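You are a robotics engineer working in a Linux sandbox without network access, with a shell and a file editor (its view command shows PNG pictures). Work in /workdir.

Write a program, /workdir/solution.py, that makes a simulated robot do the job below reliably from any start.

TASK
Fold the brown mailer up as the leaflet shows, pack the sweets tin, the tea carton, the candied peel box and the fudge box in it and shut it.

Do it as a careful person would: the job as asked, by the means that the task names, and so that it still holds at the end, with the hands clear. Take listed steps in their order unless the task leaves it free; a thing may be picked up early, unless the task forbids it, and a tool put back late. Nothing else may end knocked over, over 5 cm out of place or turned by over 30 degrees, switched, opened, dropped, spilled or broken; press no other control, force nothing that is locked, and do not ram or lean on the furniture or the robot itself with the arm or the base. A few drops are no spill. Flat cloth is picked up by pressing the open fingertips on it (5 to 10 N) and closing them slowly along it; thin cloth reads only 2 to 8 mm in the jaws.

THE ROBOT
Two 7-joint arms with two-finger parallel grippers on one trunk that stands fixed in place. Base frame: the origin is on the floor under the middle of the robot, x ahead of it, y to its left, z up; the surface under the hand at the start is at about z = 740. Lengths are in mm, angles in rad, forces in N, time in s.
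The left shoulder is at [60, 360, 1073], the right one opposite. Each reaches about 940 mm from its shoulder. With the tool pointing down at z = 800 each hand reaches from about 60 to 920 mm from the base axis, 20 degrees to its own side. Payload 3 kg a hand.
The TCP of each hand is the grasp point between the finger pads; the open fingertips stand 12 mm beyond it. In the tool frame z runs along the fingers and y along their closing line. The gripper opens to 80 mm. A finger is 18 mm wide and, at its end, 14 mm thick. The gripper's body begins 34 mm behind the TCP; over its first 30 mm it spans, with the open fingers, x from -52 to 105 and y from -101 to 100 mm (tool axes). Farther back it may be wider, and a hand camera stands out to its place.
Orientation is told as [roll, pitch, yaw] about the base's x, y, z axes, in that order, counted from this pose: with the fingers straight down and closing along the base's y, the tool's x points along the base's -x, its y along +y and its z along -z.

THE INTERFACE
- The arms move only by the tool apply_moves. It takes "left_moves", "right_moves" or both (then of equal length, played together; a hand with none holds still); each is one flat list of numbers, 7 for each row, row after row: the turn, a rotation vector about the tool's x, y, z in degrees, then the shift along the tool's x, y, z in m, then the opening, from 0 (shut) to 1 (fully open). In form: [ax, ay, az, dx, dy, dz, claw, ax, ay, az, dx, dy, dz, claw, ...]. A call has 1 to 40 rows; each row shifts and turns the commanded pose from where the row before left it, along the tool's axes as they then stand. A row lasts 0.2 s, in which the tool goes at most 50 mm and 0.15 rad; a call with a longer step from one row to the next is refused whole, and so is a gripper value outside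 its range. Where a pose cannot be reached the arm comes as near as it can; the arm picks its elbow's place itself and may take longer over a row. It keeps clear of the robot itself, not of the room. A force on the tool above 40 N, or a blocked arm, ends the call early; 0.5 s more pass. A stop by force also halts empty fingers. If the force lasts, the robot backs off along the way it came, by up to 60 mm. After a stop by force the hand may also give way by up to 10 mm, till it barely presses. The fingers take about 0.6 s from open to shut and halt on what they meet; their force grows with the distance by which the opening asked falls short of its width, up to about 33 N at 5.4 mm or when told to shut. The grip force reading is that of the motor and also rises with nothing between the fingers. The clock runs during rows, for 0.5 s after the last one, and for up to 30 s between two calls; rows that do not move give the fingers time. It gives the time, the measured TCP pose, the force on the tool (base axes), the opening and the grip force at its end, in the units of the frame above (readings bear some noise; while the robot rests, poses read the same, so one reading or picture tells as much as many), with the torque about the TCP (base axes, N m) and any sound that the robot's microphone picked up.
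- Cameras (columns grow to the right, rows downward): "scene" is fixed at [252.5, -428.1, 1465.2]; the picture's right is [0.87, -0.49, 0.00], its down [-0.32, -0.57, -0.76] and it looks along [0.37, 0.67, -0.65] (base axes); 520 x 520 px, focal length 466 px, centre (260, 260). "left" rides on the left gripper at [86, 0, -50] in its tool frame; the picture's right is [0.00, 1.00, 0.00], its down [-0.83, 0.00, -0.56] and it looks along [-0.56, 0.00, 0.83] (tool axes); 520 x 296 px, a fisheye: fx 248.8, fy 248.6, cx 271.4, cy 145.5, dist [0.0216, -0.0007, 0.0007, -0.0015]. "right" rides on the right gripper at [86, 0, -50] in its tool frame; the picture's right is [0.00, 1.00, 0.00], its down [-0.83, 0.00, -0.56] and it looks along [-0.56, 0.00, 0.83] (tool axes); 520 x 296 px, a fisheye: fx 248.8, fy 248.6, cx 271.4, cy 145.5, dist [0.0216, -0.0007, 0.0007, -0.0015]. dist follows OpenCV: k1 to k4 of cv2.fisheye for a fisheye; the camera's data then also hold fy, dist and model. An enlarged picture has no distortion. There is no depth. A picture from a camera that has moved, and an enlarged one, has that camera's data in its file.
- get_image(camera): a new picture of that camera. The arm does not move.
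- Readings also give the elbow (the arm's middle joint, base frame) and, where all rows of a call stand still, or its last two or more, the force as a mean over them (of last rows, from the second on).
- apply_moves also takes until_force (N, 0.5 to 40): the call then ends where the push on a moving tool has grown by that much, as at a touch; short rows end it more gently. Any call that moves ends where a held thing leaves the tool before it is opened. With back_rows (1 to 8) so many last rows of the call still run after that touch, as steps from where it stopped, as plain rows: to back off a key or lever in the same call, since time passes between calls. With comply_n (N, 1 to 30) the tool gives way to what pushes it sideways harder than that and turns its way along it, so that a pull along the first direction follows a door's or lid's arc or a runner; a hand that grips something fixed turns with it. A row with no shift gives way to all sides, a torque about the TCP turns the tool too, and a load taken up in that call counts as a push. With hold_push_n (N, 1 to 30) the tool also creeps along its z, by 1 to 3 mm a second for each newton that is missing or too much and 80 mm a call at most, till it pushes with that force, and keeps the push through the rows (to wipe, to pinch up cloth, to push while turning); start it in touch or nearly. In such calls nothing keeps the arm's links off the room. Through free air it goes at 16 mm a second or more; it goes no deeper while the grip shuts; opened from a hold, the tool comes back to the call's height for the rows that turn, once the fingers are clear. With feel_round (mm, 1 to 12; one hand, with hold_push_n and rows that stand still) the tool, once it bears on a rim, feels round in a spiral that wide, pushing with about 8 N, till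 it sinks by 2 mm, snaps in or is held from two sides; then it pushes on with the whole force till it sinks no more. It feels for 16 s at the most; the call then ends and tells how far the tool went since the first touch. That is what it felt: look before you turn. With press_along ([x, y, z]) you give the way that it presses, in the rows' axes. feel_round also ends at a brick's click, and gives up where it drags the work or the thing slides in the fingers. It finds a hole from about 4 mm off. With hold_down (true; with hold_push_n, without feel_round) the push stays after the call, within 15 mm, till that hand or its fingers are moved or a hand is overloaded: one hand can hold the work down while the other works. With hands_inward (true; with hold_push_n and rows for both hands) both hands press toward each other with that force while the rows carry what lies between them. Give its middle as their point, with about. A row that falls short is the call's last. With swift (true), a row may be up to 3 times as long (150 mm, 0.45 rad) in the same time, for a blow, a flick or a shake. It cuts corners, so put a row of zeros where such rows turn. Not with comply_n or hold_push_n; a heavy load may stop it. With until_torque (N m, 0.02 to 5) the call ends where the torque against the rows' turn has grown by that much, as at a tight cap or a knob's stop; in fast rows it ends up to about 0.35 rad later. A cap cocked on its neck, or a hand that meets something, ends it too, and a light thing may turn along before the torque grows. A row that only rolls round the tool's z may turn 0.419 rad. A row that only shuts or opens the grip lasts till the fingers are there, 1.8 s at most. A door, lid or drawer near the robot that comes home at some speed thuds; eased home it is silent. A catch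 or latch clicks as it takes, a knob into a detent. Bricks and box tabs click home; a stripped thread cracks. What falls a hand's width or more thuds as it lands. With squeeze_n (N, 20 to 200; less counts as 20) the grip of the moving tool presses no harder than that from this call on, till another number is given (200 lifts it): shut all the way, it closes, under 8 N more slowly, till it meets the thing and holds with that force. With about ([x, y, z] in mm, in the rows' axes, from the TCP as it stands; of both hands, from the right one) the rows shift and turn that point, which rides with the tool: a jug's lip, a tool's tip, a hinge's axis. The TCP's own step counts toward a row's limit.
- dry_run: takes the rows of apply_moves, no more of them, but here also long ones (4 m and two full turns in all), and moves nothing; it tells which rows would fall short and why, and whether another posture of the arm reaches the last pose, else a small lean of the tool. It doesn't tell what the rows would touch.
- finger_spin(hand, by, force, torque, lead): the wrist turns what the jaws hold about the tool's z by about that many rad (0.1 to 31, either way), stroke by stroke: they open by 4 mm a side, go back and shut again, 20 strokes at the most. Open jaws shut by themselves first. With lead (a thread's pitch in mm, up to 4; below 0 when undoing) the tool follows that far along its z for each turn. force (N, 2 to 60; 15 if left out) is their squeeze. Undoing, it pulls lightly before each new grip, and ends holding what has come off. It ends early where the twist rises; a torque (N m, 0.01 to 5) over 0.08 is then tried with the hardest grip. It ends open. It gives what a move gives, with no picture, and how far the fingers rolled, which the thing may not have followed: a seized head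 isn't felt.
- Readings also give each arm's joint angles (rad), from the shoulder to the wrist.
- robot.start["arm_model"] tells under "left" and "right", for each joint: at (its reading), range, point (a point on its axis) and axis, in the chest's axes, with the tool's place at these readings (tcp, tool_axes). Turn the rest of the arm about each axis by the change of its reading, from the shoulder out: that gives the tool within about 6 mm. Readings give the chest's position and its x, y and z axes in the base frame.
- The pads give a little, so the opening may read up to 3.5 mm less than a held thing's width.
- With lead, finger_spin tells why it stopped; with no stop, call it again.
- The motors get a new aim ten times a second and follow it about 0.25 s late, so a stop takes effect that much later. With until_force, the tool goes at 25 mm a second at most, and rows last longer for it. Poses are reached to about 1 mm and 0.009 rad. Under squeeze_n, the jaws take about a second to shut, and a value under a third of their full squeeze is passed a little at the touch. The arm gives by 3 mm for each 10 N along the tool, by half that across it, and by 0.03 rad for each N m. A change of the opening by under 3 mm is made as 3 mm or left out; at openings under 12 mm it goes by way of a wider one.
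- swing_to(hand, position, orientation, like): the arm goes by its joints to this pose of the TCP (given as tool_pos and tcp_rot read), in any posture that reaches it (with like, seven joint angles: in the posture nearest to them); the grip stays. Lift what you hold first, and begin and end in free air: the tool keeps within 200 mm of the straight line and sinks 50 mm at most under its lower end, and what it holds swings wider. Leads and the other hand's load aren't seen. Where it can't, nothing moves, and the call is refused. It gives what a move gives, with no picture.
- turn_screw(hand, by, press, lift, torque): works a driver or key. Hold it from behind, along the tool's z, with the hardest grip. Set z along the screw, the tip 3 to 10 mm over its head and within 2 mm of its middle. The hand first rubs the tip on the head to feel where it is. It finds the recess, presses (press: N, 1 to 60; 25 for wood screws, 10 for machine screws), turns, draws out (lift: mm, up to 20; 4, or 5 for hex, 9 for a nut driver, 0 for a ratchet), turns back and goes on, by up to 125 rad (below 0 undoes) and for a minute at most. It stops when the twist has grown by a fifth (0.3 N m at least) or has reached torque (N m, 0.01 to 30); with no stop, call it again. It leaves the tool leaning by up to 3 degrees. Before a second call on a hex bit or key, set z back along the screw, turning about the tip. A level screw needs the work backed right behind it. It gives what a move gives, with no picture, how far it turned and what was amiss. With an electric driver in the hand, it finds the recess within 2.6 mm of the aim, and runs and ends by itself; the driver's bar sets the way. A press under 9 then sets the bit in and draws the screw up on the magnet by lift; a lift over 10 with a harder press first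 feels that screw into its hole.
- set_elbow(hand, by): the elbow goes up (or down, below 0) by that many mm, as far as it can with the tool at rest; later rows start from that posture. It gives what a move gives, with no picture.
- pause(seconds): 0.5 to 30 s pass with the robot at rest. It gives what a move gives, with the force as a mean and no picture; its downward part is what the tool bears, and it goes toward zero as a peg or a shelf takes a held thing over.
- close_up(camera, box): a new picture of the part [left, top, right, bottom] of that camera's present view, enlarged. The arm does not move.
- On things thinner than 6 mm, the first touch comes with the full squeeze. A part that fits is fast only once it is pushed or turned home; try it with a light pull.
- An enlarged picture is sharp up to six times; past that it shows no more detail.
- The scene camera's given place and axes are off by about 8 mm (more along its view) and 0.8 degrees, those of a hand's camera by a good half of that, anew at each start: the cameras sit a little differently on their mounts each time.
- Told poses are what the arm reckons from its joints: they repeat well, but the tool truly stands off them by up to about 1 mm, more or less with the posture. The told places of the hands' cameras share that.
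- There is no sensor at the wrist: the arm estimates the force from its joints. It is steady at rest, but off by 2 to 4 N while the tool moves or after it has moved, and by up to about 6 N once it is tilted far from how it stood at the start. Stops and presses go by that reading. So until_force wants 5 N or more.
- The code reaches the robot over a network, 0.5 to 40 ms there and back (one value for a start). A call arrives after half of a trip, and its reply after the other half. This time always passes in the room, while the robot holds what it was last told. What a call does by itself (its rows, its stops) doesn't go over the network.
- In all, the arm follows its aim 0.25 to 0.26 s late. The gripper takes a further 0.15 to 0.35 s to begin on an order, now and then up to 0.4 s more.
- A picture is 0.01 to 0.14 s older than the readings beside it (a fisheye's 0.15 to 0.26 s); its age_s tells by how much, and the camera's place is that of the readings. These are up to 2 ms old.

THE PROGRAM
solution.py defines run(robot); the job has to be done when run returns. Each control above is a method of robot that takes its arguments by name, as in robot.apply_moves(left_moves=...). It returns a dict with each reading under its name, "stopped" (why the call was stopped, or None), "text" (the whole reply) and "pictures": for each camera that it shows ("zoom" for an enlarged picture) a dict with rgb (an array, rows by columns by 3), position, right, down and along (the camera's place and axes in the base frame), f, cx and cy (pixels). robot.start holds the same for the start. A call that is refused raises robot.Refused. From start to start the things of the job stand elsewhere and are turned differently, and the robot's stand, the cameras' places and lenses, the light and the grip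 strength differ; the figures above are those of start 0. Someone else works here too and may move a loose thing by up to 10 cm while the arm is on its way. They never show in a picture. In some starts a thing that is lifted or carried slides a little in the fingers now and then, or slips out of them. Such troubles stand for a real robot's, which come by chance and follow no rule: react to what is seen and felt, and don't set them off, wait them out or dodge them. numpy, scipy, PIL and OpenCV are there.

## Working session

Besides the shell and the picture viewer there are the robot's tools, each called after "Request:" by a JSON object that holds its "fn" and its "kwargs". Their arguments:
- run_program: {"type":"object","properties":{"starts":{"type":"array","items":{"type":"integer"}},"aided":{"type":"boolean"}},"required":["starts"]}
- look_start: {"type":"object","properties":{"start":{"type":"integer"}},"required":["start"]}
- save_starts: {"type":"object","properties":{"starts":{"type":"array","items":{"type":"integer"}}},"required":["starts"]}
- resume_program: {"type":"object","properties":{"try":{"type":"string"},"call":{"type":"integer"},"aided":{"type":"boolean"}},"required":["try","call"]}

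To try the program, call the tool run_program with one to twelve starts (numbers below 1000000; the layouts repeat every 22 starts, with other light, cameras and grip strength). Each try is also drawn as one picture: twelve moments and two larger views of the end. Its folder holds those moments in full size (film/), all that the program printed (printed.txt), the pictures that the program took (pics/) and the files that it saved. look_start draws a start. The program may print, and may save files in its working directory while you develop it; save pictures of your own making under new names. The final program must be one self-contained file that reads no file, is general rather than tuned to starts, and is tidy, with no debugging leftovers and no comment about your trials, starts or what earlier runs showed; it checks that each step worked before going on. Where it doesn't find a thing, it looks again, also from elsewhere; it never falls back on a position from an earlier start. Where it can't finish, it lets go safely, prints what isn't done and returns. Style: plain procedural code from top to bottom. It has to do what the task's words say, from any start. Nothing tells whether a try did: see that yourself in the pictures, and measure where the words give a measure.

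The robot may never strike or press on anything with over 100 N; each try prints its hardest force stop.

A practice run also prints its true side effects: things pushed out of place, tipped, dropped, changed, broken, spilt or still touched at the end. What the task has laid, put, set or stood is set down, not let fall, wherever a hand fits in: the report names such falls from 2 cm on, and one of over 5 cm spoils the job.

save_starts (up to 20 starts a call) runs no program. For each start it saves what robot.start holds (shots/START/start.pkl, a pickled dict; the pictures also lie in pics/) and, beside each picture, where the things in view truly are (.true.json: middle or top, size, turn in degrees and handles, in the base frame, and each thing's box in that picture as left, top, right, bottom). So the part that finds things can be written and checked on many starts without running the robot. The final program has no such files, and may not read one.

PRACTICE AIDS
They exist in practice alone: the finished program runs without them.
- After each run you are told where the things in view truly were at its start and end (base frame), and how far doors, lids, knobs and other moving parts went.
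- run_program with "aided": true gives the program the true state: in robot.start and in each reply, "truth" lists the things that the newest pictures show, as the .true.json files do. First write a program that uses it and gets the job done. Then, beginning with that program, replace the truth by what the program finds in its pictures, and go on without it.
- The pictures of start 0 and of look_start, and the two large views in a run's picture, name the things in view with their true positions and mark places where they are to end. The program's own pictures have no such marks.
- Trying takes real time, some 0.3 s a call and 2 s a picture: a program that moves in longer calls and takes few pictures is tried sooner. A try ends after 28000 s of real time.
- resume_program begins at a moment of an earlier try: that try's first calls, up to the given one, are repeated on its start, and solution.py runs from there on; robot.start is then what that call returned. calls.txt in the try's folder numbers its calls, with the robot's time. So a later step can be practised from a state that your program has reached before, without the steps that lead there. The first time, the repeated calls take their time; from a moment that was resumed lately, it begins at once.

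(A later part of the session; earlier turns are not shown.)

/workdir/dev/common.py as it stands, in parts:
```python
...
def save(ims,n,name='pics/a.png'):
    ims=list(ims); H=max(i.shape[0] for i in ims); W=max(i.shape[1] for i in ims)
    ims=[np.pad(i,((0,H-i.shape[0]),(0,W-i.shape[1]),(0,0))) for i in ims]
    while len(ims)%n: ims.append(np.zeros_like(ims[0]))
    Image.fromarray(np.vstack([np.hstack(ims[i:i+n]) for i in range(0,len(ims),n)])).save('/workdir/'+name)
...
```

View /workdir/runs/120_start107/film.png

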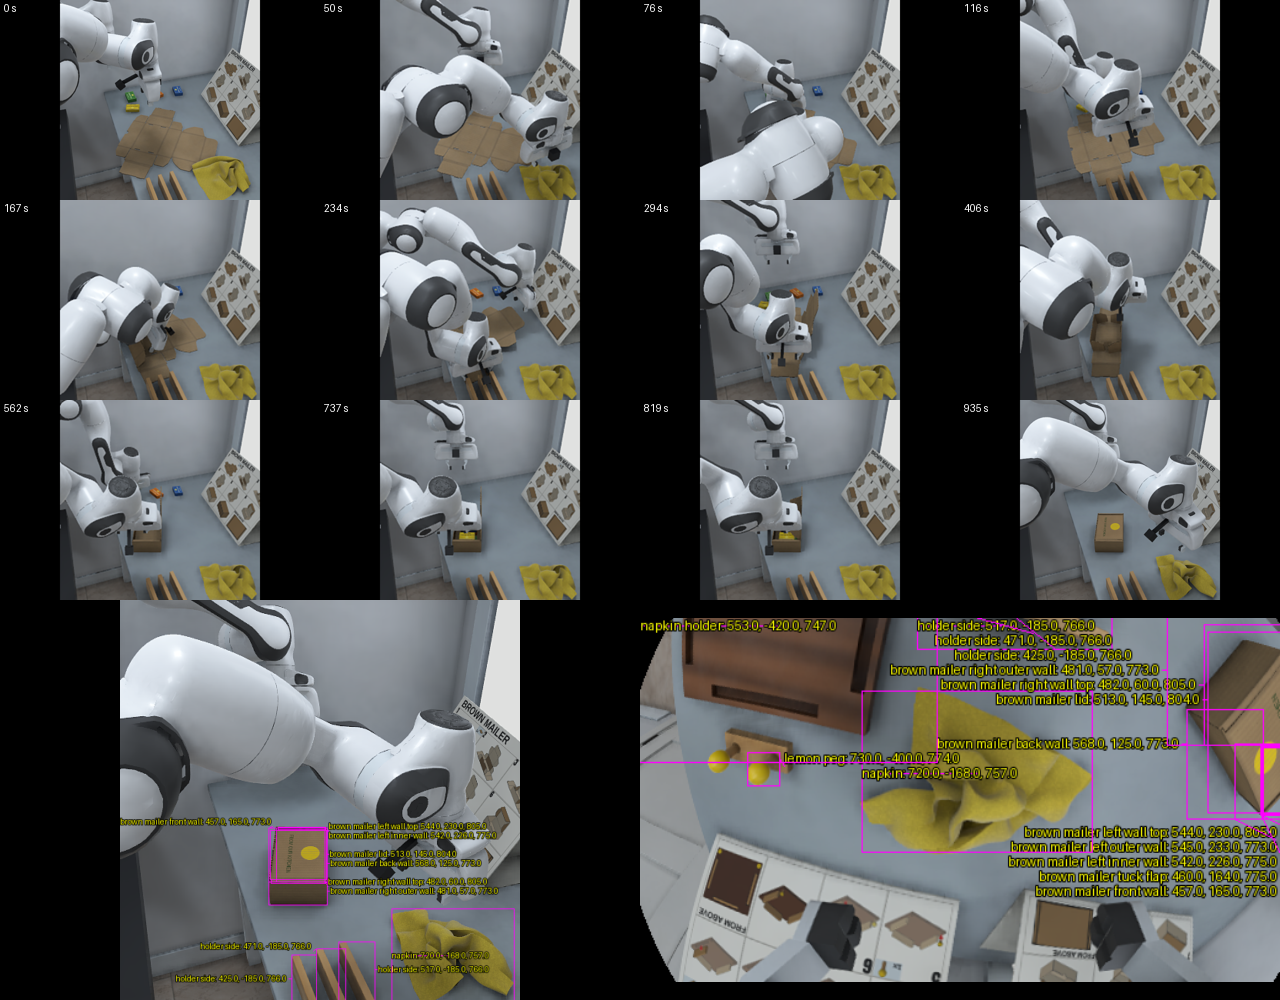

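View /workdir/runs/120_start87/film.png

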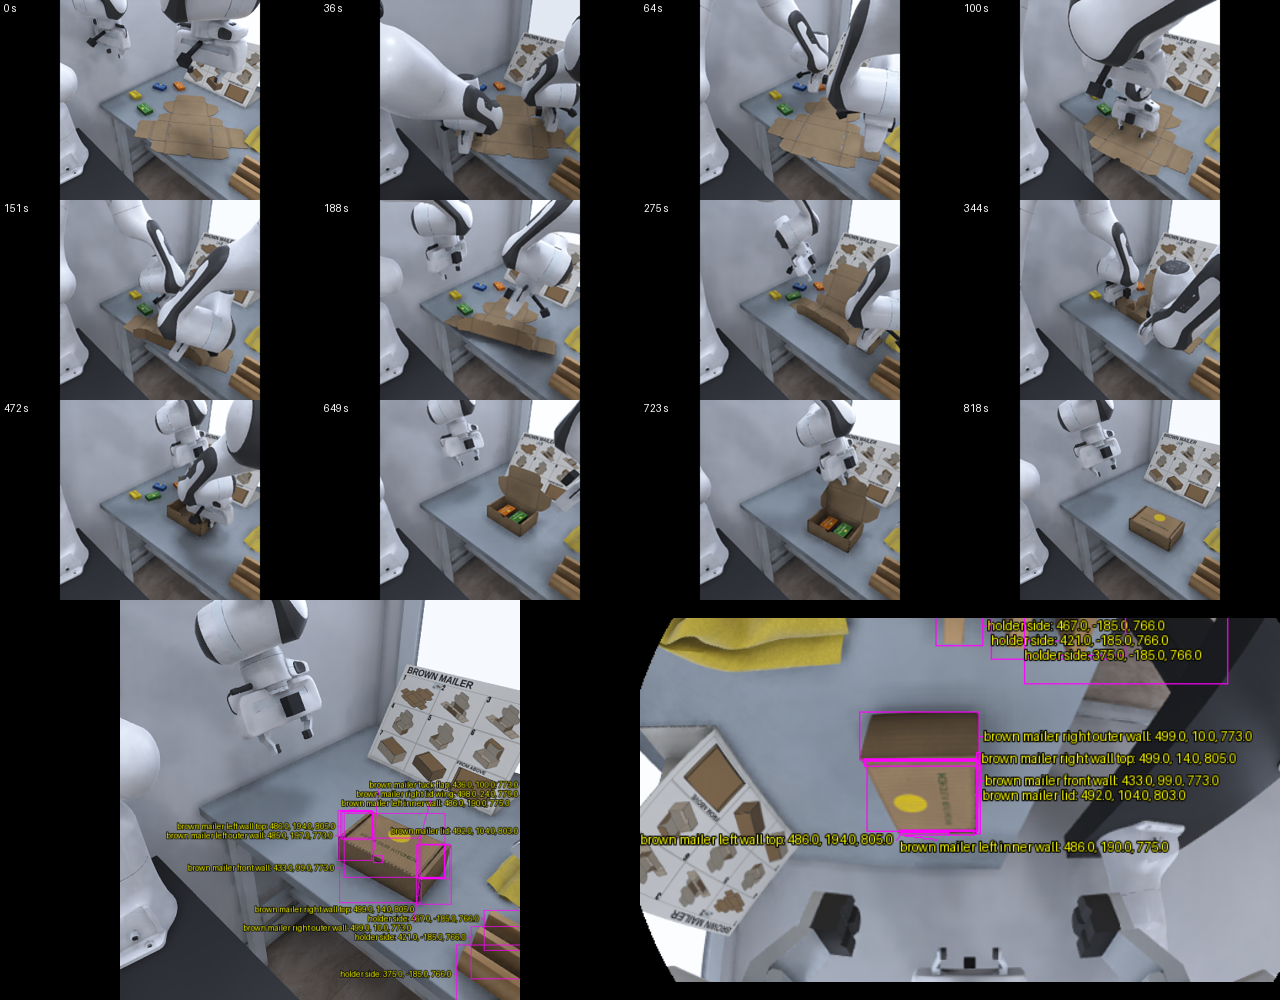

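View /workdir/runs/120_start69/film.png

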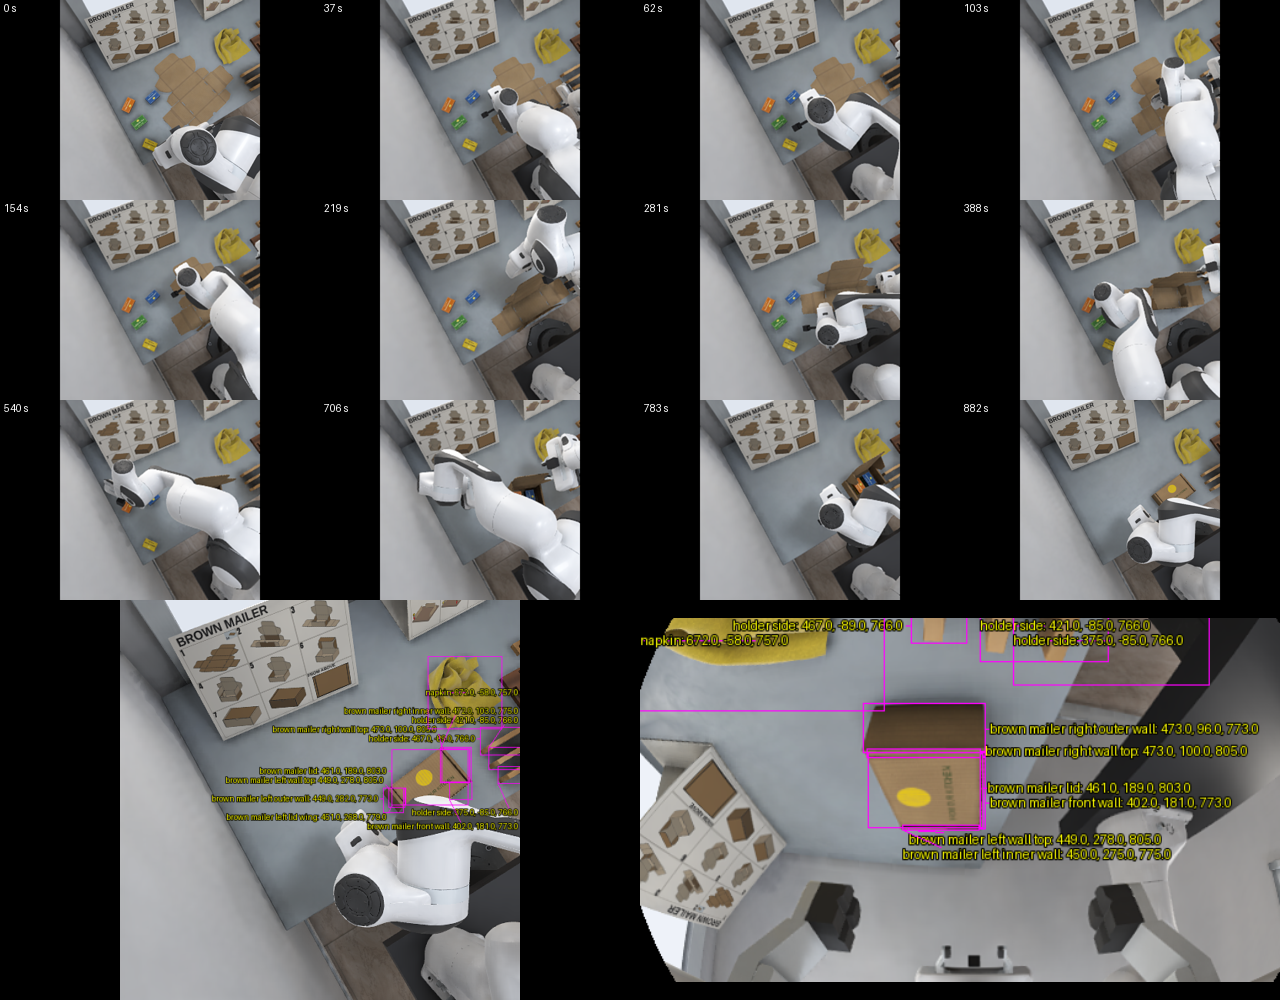

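View /workdir/runs/120_start92/film.png

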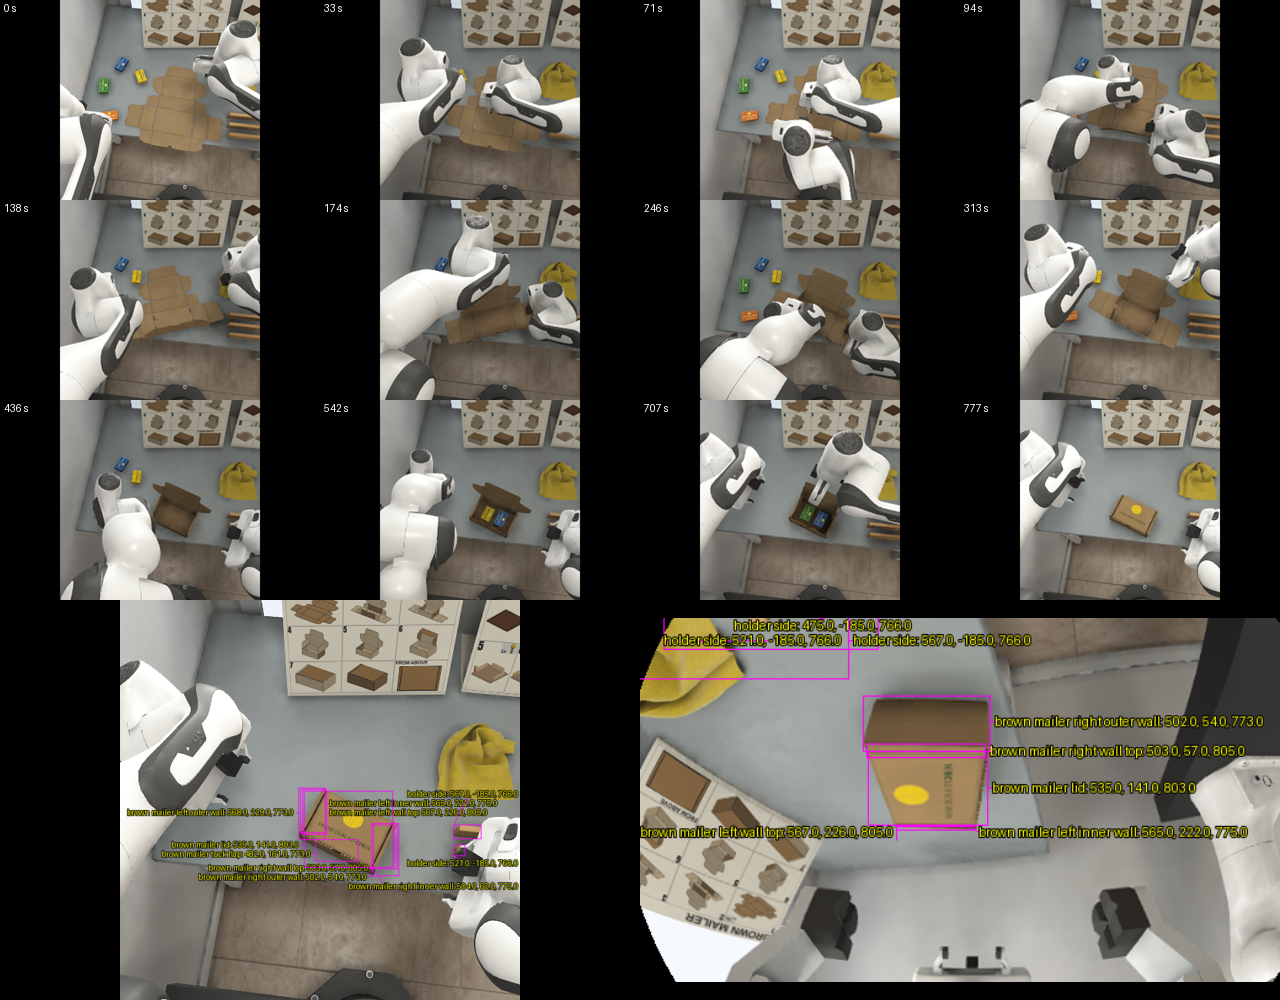

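View /workdir/runs/120_start94/film.png

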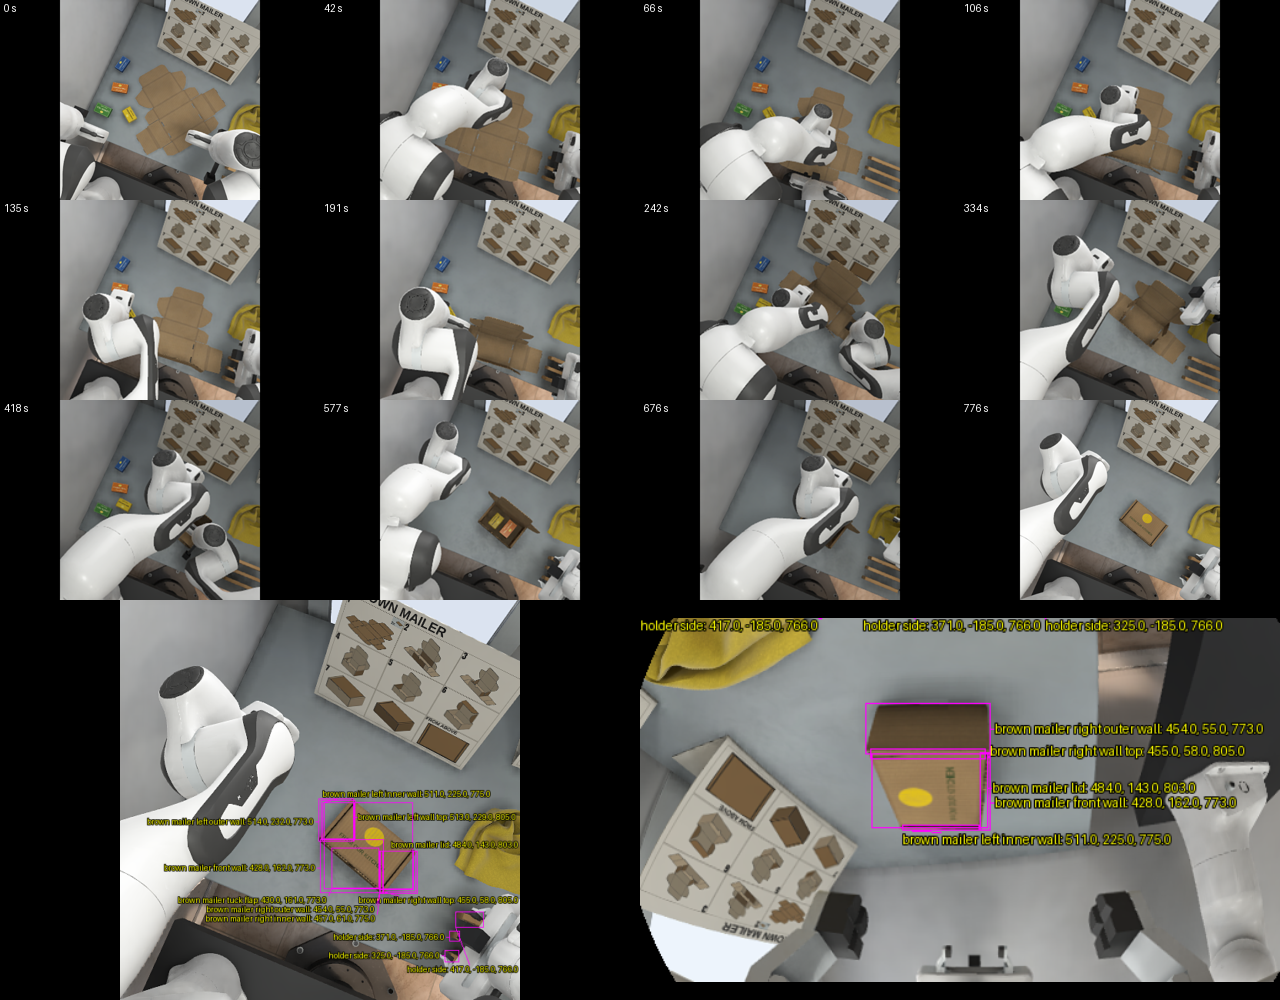

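View /workdir/runs/120_start98/film.png

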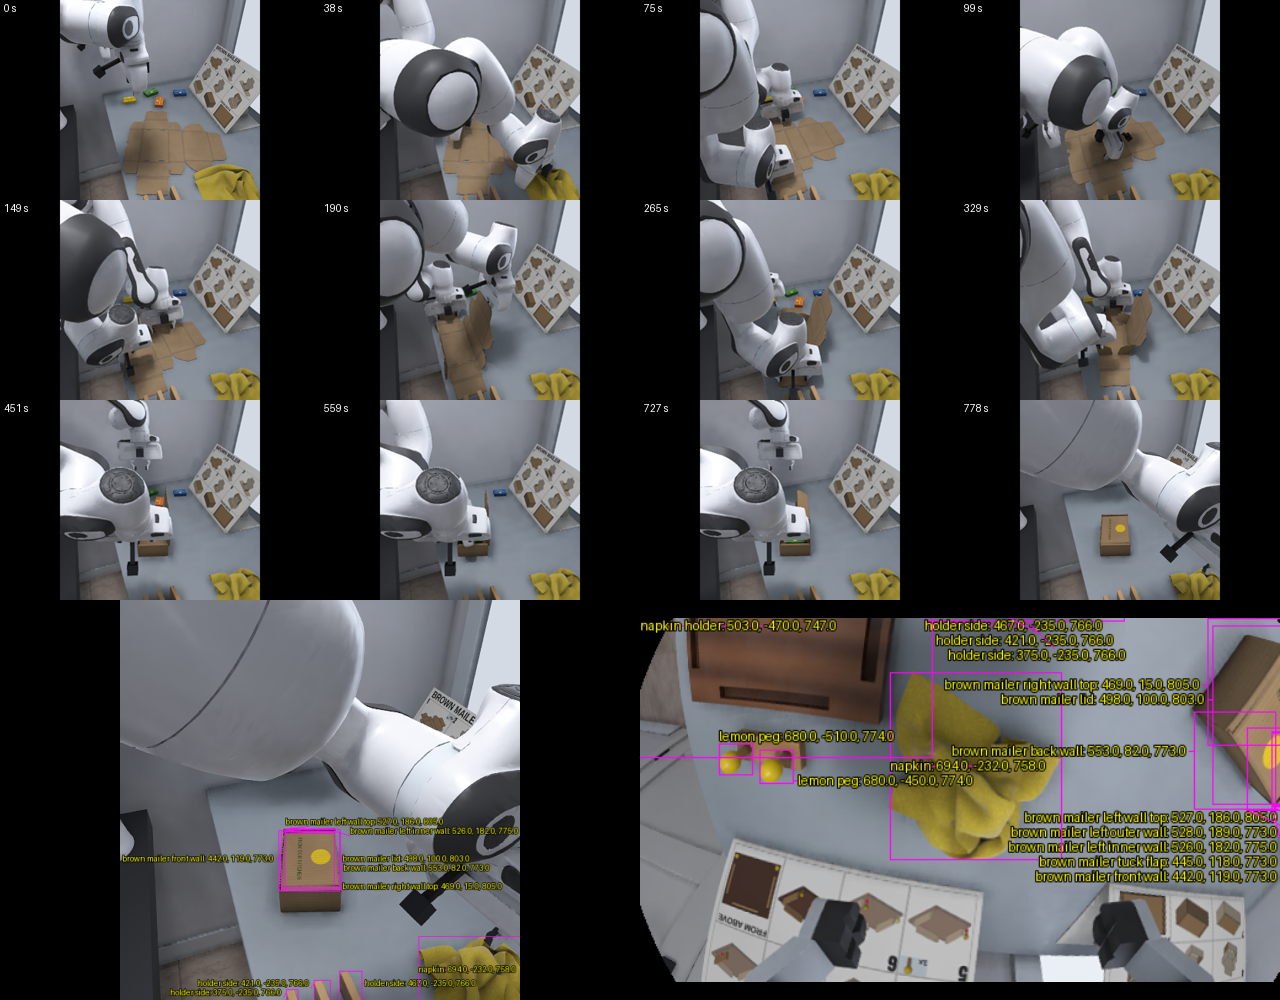

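```bash
cd /workdir && cat src/h_pack.py && cat dev/pp.py && head -3 runs/120_start107/calls.txt && cat runs/120_start107/pics/005_left.json | head -c 900
```

```text
# ---------------------------------------------------------------- packing

def grasp(item, yaw, z=0, gap=0):
    """The hand at one of the goods, or so far above. At yaw 0 and 180 it holds it by its width."""
    return moved(within(place(item)) @ frame(rz(90 + yaw), (0, 0, z)), tips(0, 0, 10, 0, 16, 0, gap))


def clearance(path):
    """A cost for a hand that comes close to other things or to the mailer on its path."""
    return brushing(spot(S.mailer), dense(path, 40, 0.3), cKDTree(surface(S.mailer)))


def carrying(item):
    """The easiest way to take one of the goods low over the table to the box: its cost, hand, yaw and path."""
    gap, options = GOODS[item['name']][0][1] + 22, []
    for yaw in (0, 180):
        down, up = [grasp(item, yaw, z, gap) for z in (90, 0)], grasp(item, yaw, 36, gap)
        ways = []
        for (x, y), swerve in product(((-190, -15), (190, -15), (0, -170)), (0, 70, 140)):
            entry = tips(x, y, 46, 0, 16, 0, gap)
            middle = between(up, entry, 2)[0]
            way = [up, shifted(middle, *swerve * unit((middle.T[:3, 3] - (0, 60, 0)) * (1, 1, 0))), entry]
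            length = sum(np.linalg.norm((a.T - b.T)[:3, 3]) for a, b in zip(way, way[1:]))
            inside = min(seen_from(S.table, carry(place(), pose.T[:3, 3]))[0] for pose in way)
            ways.append((clearance(down + way) + length / 400 + np.interp(inside, (-25, 25), (2.5, 0)), way))
        cost, way = min(ways, key=lambda option: option[0])
        onward = [over_slot(side, 85, gap) for side in (1, -1)]
        options += [(cost + ease(hand, down + way + onward, None, False) + 3 * S.mishaps.count((item['name'], hand)),
                     hand, yaw, way) for hand in HANDS]
    return min(options, key=lambda option: option[0])


def on_top(item, lean):
    """Shut fingertips on the top of one of the goods, in a frame under its middle."""
    return tips(0, 0, GOODS[item['name']][0][2] + 9 * abs(cs(lean)[1]), 0, lean)


def drawing_path(item, yaw, lean, target):
    start, end = (moved(within(flat(state['x'], state['y'], yaw)), on_top(item, lean)) for state in (item, target))
    return [backed(start, 90), backed(start, 3), shifted(start, z=-2.2), shifted(end, z=-2.2), backed(end, 90)]


def drawing(item):
    """The easiest way to draw one of the goods to where it can be taken: its cost, hand, yaw, lean and target."""
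    card, turns = cKDTree(surface(S.mailer)), np.array([(item['x'], item['y'], yaw) for yaw in range(0, 360, 15)])
    presses = []
    for hand, lean in product(HANDS, (12, 30, -12, -28, -44)):
        path = [on_top(item, lean), backed(on_top(item, lean), 90)]
        costs = brushing(turns, path, card) + stretching(turns, hand, path) + abs(lean) / 60
        costs += 3 * S.mishaps.count((item['name'], hand))
        presses += [(cost, hand, yaw, lean) for cost, yaw in zip(costs, turns[:, 2])]
    presses = sorted((cost + ease(hand, drawing_path(item, yaw, lean, item), None, False), hand, yaw, lean)
                     for cost, hand, yaw, lean in sorted(presses)[:30])
    spots = spot(item) + np.mgrid[-300:301:20, -300:301:20, :1].reshape(3, -1).T
    ways = spot(item) + np.linspace(0.2, 1, 5)[:, None] * (spots - spot(item))[:, None]
    corners = at_spots(ways, SLABS[item['name']].points[::4])
    room = np.minimum(np.minimum(room_gap(corners), card.query(corners)[0]), seen_from(S.table, corners)[..., 0])
    later = np.linalg.norm(spots - spot(item), axis=1) / 200 + (np.maximum(0, 15 - room.min(-1)) ** 2).sum(1) / 100
    later += np.min([brushing(spots, path, card) + np.min([stretching(spots, hand, path) for hand in HANDS], 0)
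                     for path in ([tips(0, 0, 10, yaw, 16, 0, 68)] for yaw in (90, -90))], 0)
    best = (np.inf,)
    for first, hand, yaw, lean in presses[:3]:
        turned, path = ways * (1, 1, 0) + (0, 0, yaw), [on_top(item, lean)]
        rough = later + (brushing(turned, path, card) + stretching(turned, hand, path)).max(1)
        for _ in range(5):
            i = np.argmin(rough)
            if rough[i] < best[0] - 1:
                target = put(item, spots[i])
                cost = rough[i] + ease(hand, drawing_path(item, yaw, lean, target), None, False) + carrying(target)[0]
                best = min(best, (cost, hand, yaw, lean, target), key=lambda option: option[0])
            rough[np.linalg.norm(spots - spots[i], axis=1) < 60] = np.inf
    return best


def without(name, plan):
    """Plans for one of the goods, with only the others as things to keep clear of."""
    item = S.goods.pop(name)
    map_goods()
    result = plan(item)
    S.goods[name] = item
    map_goods()
    return result


def make_way(hand, path):
    """Takes the other hand to its lookout or, if it would be in this one's way there, back near its shoulder."""
    other, swept = OTHER[hand], [arm_now(hand)[0]]
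    for _, joints in ranked_postures(hand, path, None, False)[:1]:
        for pose in dense(path):
            (joints,), shape, _ = follow(hand, joints[None], place() @ pose.T)
            swept.append(whole_arm(hand, shape, pose.gap)[0][0])
    tree = cKDTree(np.vstack(swept[1:] or swept))

    def hindrance(pose):
        for cost, joints in ranked_postures(other, [pose], None, False)[:1]:
            middles, radii = whole_arm(other, forward(other, joints[None]), pose.gap)
            return cost + (max(0, (100 + radii - tree.query(middles)[0]).max()) / 12) ** 2
        return np.inf

    parked = [moved(within(flat(*S.arms[other].point[0, :2], yaw)), tips(0, 320, 320, gap=80))
              for yaw in (-90, -125, -55)]
    poses = [lookout(other), *parked]
    costs = [hindrance(pose) + brushing(spot(S.mailer), [pose]) + 3 * (i > 0) for i, pose in enumerate(poses)]
    for i in np.argsort(costs):
        if look_from(other, poses[i]):
            return


def sight(hand, name, path):
    """Looks at one of the goods from where a path begins. Gives it as it lies now, if that is near where it was."""
    before = S.goods[name]
    make_way(hand, path)
    stage(hand, path)
    wait(0.5)
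    if not find_goods([take(hand)], name, 130, 0.4):
        del S.goods[name]
        raise Trouble('it is not where it was')
    item = S.goods[name]
    item['yaw'] = before['yaw'] + wrap(item['yaw'] - before['yaw'], 180)
    if np.linalg.norm((spot(item) - spot(before)) / (20, 20, 12)) > 1:
        raise Trouble('it does not lie as it did')
    return item


def pick_up(hand, down, size):
    if move({hand: [down[0], backed(down[1], 25)]}, 25, touch=9) or move({hand: down[1:]}, 5, 0.05, 9):
        raise Trouble('a finger has met something')
    if abs(grip(hand) + 1.5 - size) > 4:
        raise Trouble('the fingers have missed it')
    S.holding, S.source = hand, opened(shifted(down[1], z=36), 0)


def set_down(hand, path):
    """Lowers what the hand holds along a path until it rests, lets go and rises."""
    move({hand: path}, 2, touch=6)
    grip(hand, min(80, S.reply[f'{hand}_opening'] + 6.5))
    S.holding = None
    move({hand: [backed(here(hand), 85)]}, 25)


def draw_nearer(name, hand, yaw, lean, target):
    """Draws one of the goods over the table with a light press on its top."""
    item = sight(hand, name, drawing_path(S.goods[name], yaw, lean, target))
    hover, near, start, end, clear = drawing_path(item, yaw, lean, target)
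    if move({hand: [hover, backed(near, 22)]}, 25, touch=9) or move({hand: [near]}, 4, touch=9):
        raise Trouble('a finger has met something')
    move({hand: [start]}, 0.7)
    S.goods[name] = target
    move({hand: [end]}, 10)
    move({hand: [clear]}, 25)


def held_offset(hand, name, view):
    """How far along its length what the hand holds sits off the middle of the fingers."""
    level = measured(hand) @ np.linalg.inv(tips(0, 0, 10, 0, 16).T)
    state = dict(name=name, x=level[0, 3], y=level[1, 3], z=level[2, 3] - TABLE, yaw=heading(level) + 90)
    found, share = fit([view], state, dict(x=10, y=10, z=2), (25, 14, 8, 4, 2))
    return (place(found)[:3, 3] - level[:3, 3]) @ level[:3, 1] if share > 0.4 else 0


def put_in(name, hand, yaw, way):
    """Takes one of the goods to the box and sets it down in the half that is less full."""
    width = GOODS[name][0][1]
    side = min(S.piles, key=S.piles.get)
    down = [grasp(S.goods[name], yaw, z, width + 22) for z in (90, 0)]
    item = sight(hand, name, down + way + [over_slot(side, 85, width)])
    pick_up(hand, [grasp(item, yaw, z, width + 22) for z in (90, 0)], width)
    move({hand: [grasp(item, yaw, 36), *(opened(pose, 0) for pose in way[1:])]}, 35)
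    entry = way[-1].T[:3, 3] * (1, 1, 0)
    for _ in range(3):
        wait(0.5)
        views, known = [take(camera) for camera in HANDS], S.mailer
        if locate(views, [known]) < 0.35:
            S.mailer = known
        offset = held_offset(hand, name, views[HANDS.index(hand)])
        if abs(S.reply[f'{hand}_opening'] + 1.5 - width) > 4 or abs(offset) > 22:
            raise Trouble('it has slipped in the fingers')
        high, near, low = (shifted(over_slot(side, z), y=-offset) for z in (85, S.piles[side] + 13, S.piles[side] + 1))
        outside = tips(*entry[:2] * 0.8, 92, 0, 16)
        move({hand: [outside, high]}, 35)
        if not move({hand: [near]}, 5, touch=7) or here(hand).T[2, 3] < 66:
            set_down(hand, [low])
            S.piles[side] += 20
            S.packed.append(name)
            del S.goods[name]
            return move({hand: [opened(outside, S.gap[hand])]}, 35)
        move({hand: [high, outside, opened(way[-1], 0)]}, 30)
    raise Trouble('it does not go into the box')


def in_box(name, views):
    """Tells whether the pictures show the colour of one of the goods inside the box."""
    inside = table_grid(place(), (-64, 65), (-36, 45), 4, 30)
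    return max(from_above([view], [likeness(view, name) > 0.6], inside)[0].mean() for view in views) > 0.06


def look_for(name):
    """Looks for one of the goods on the table, from more places until it is found, and at last in the box."""
    views = look_at_mailer()
    locate(views, [S.mailer])
    for x, y in ((-330, 0), (330, 0), (-330, 230), (330, 230), (0, -150)):
        hand = 'right' if x > 0 else 'left'
        look_from(hand, tips(x, y - 130, 300, 0, -15, gap=80))
        wait(0.5)
        views.append(take(hand))
        if find_goods(views, name):
            return
    if in_box(name, views[:3]):
        S.piles[min(S.piles, key=S.piles.get)] += 20
        S.packed.append(name)


def pack_one(left):
    """Packs the one of these goods that is easiest to take, or first brings one nearer."""
    plans = {name: without(name, carrying) for name in left}
    action = put_in
    if min(plan[0] for plan in plans.values()) > 4:
        nearer = {name: without(name, drawing) for name in left}
        if min(plan[0] for plan in nearer.values()) + 1 < min(plan[0] for plan in plans.values()):
            plans, action = nearer, draw_nearer
    name = min(left, key=lambda name: plans[name][0])
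    try:
        action(name, *plans[name][1:])
    except Trouble as trouble:
        print(f'While packing the {name}: {trouble}.')
        S.mishaps.append((name, plans[name][1]))
        if S.holding:
            S.goods.pop(name, None)
        if isinstance(trouble, Slip):
            S.holding = None
        back_off()


def pack():
    for _ in range(20):
        left = [name for name in GOODS if name not in S.packed]
        lost = [name for name in left if name not in S.goods]
        if not left:
            return inspect([S.mailer])
        if lost:
            look_for(lost[0])
        else:
            pack_one(left)
    raise Trouble('not all of the goods are packed')
import sys,glob
from PIL import Image, ImageDraw
run=sys.argv[1]; names=sys.argv[2:]
W=Image.new('RGB',(1560,300*((len(names)+2)//3)))
for i,n in enumerate(names):
    im=Image.open(glob.glob(f'/workdir/runs/{run}/pics/{n}*.png')[0]).convert('RGB'); im.thumbnail((520,300)); ImageDraw.Draw(im).text((4,4),n,fill=(255,0,0)); W.paste(im,((i%3)*520,(i//3)*300))
W.save('/workdir/pics/a.png')
1 2.1 s swing_to
2 3.7 s swing_to
3 4.7 s pausecat: runs/120_start107/pics/005_left.json: No such file or directory
```

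```bash
cd /workdir && cat > dev/packed.py <<'E'
import sys,glob,os
from PIL import Image, ImageDraw
runs=sys.argv[1:]
W=Image.new('RGB',(1600,200*len(runs)))
for j,run in enumerate(runs):
    calls=[l.split() for l in open(f'runs/{run}/calls.txt')]
    pics=sorted([p for p in glob.glob(f'runs/{run}/pics/*.png') if not os.path.basename(p).startswith('000')], key=lambda p:int(os.path.basename(p).split('_')[0]))
    groups=[];k=0;prev=False
    for c in calls:
        im=c[3] in('get_image','close_up')
        if im:
            if not prev: groups.append((c[0],[]))
            groups[-1][1].append(pics[k]); k+=1
        prev=im
    idx=[i for i in range(1,len(groups)) if len(groups[i-1][1])==1 and len(groups[i][1])==2]
    idx=[i for i in idx if int(groups[i][0])>250][-4:]
    after=next(i for i in range(idx[-1]+1,len(groups)) if len(groups[i][1])==3)
    for i,g in enumerate(idx[1:]+[after]):
        im=Image.open(groups[g][1][1 if run[-2:] not in('82','78') else 0]).convert('RGB').crop((60,0,460,200))
        ImageDraw.Draw(im).text((4,4),f'{run} call {groups[g][0]}',fill=(255,0,0)); W.paste(im,(i*400,j*200))
W.save('pics/a.png')
E
python3 dev/packed.py 118_start79 118_start82 118_start73 118_start78 120_start107; cp pics/a.png pics/b.png; python3 dev/packed.py 120_start87 120_start69 120_start92 120_start94 120_start98
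```

```text
(no output)
```

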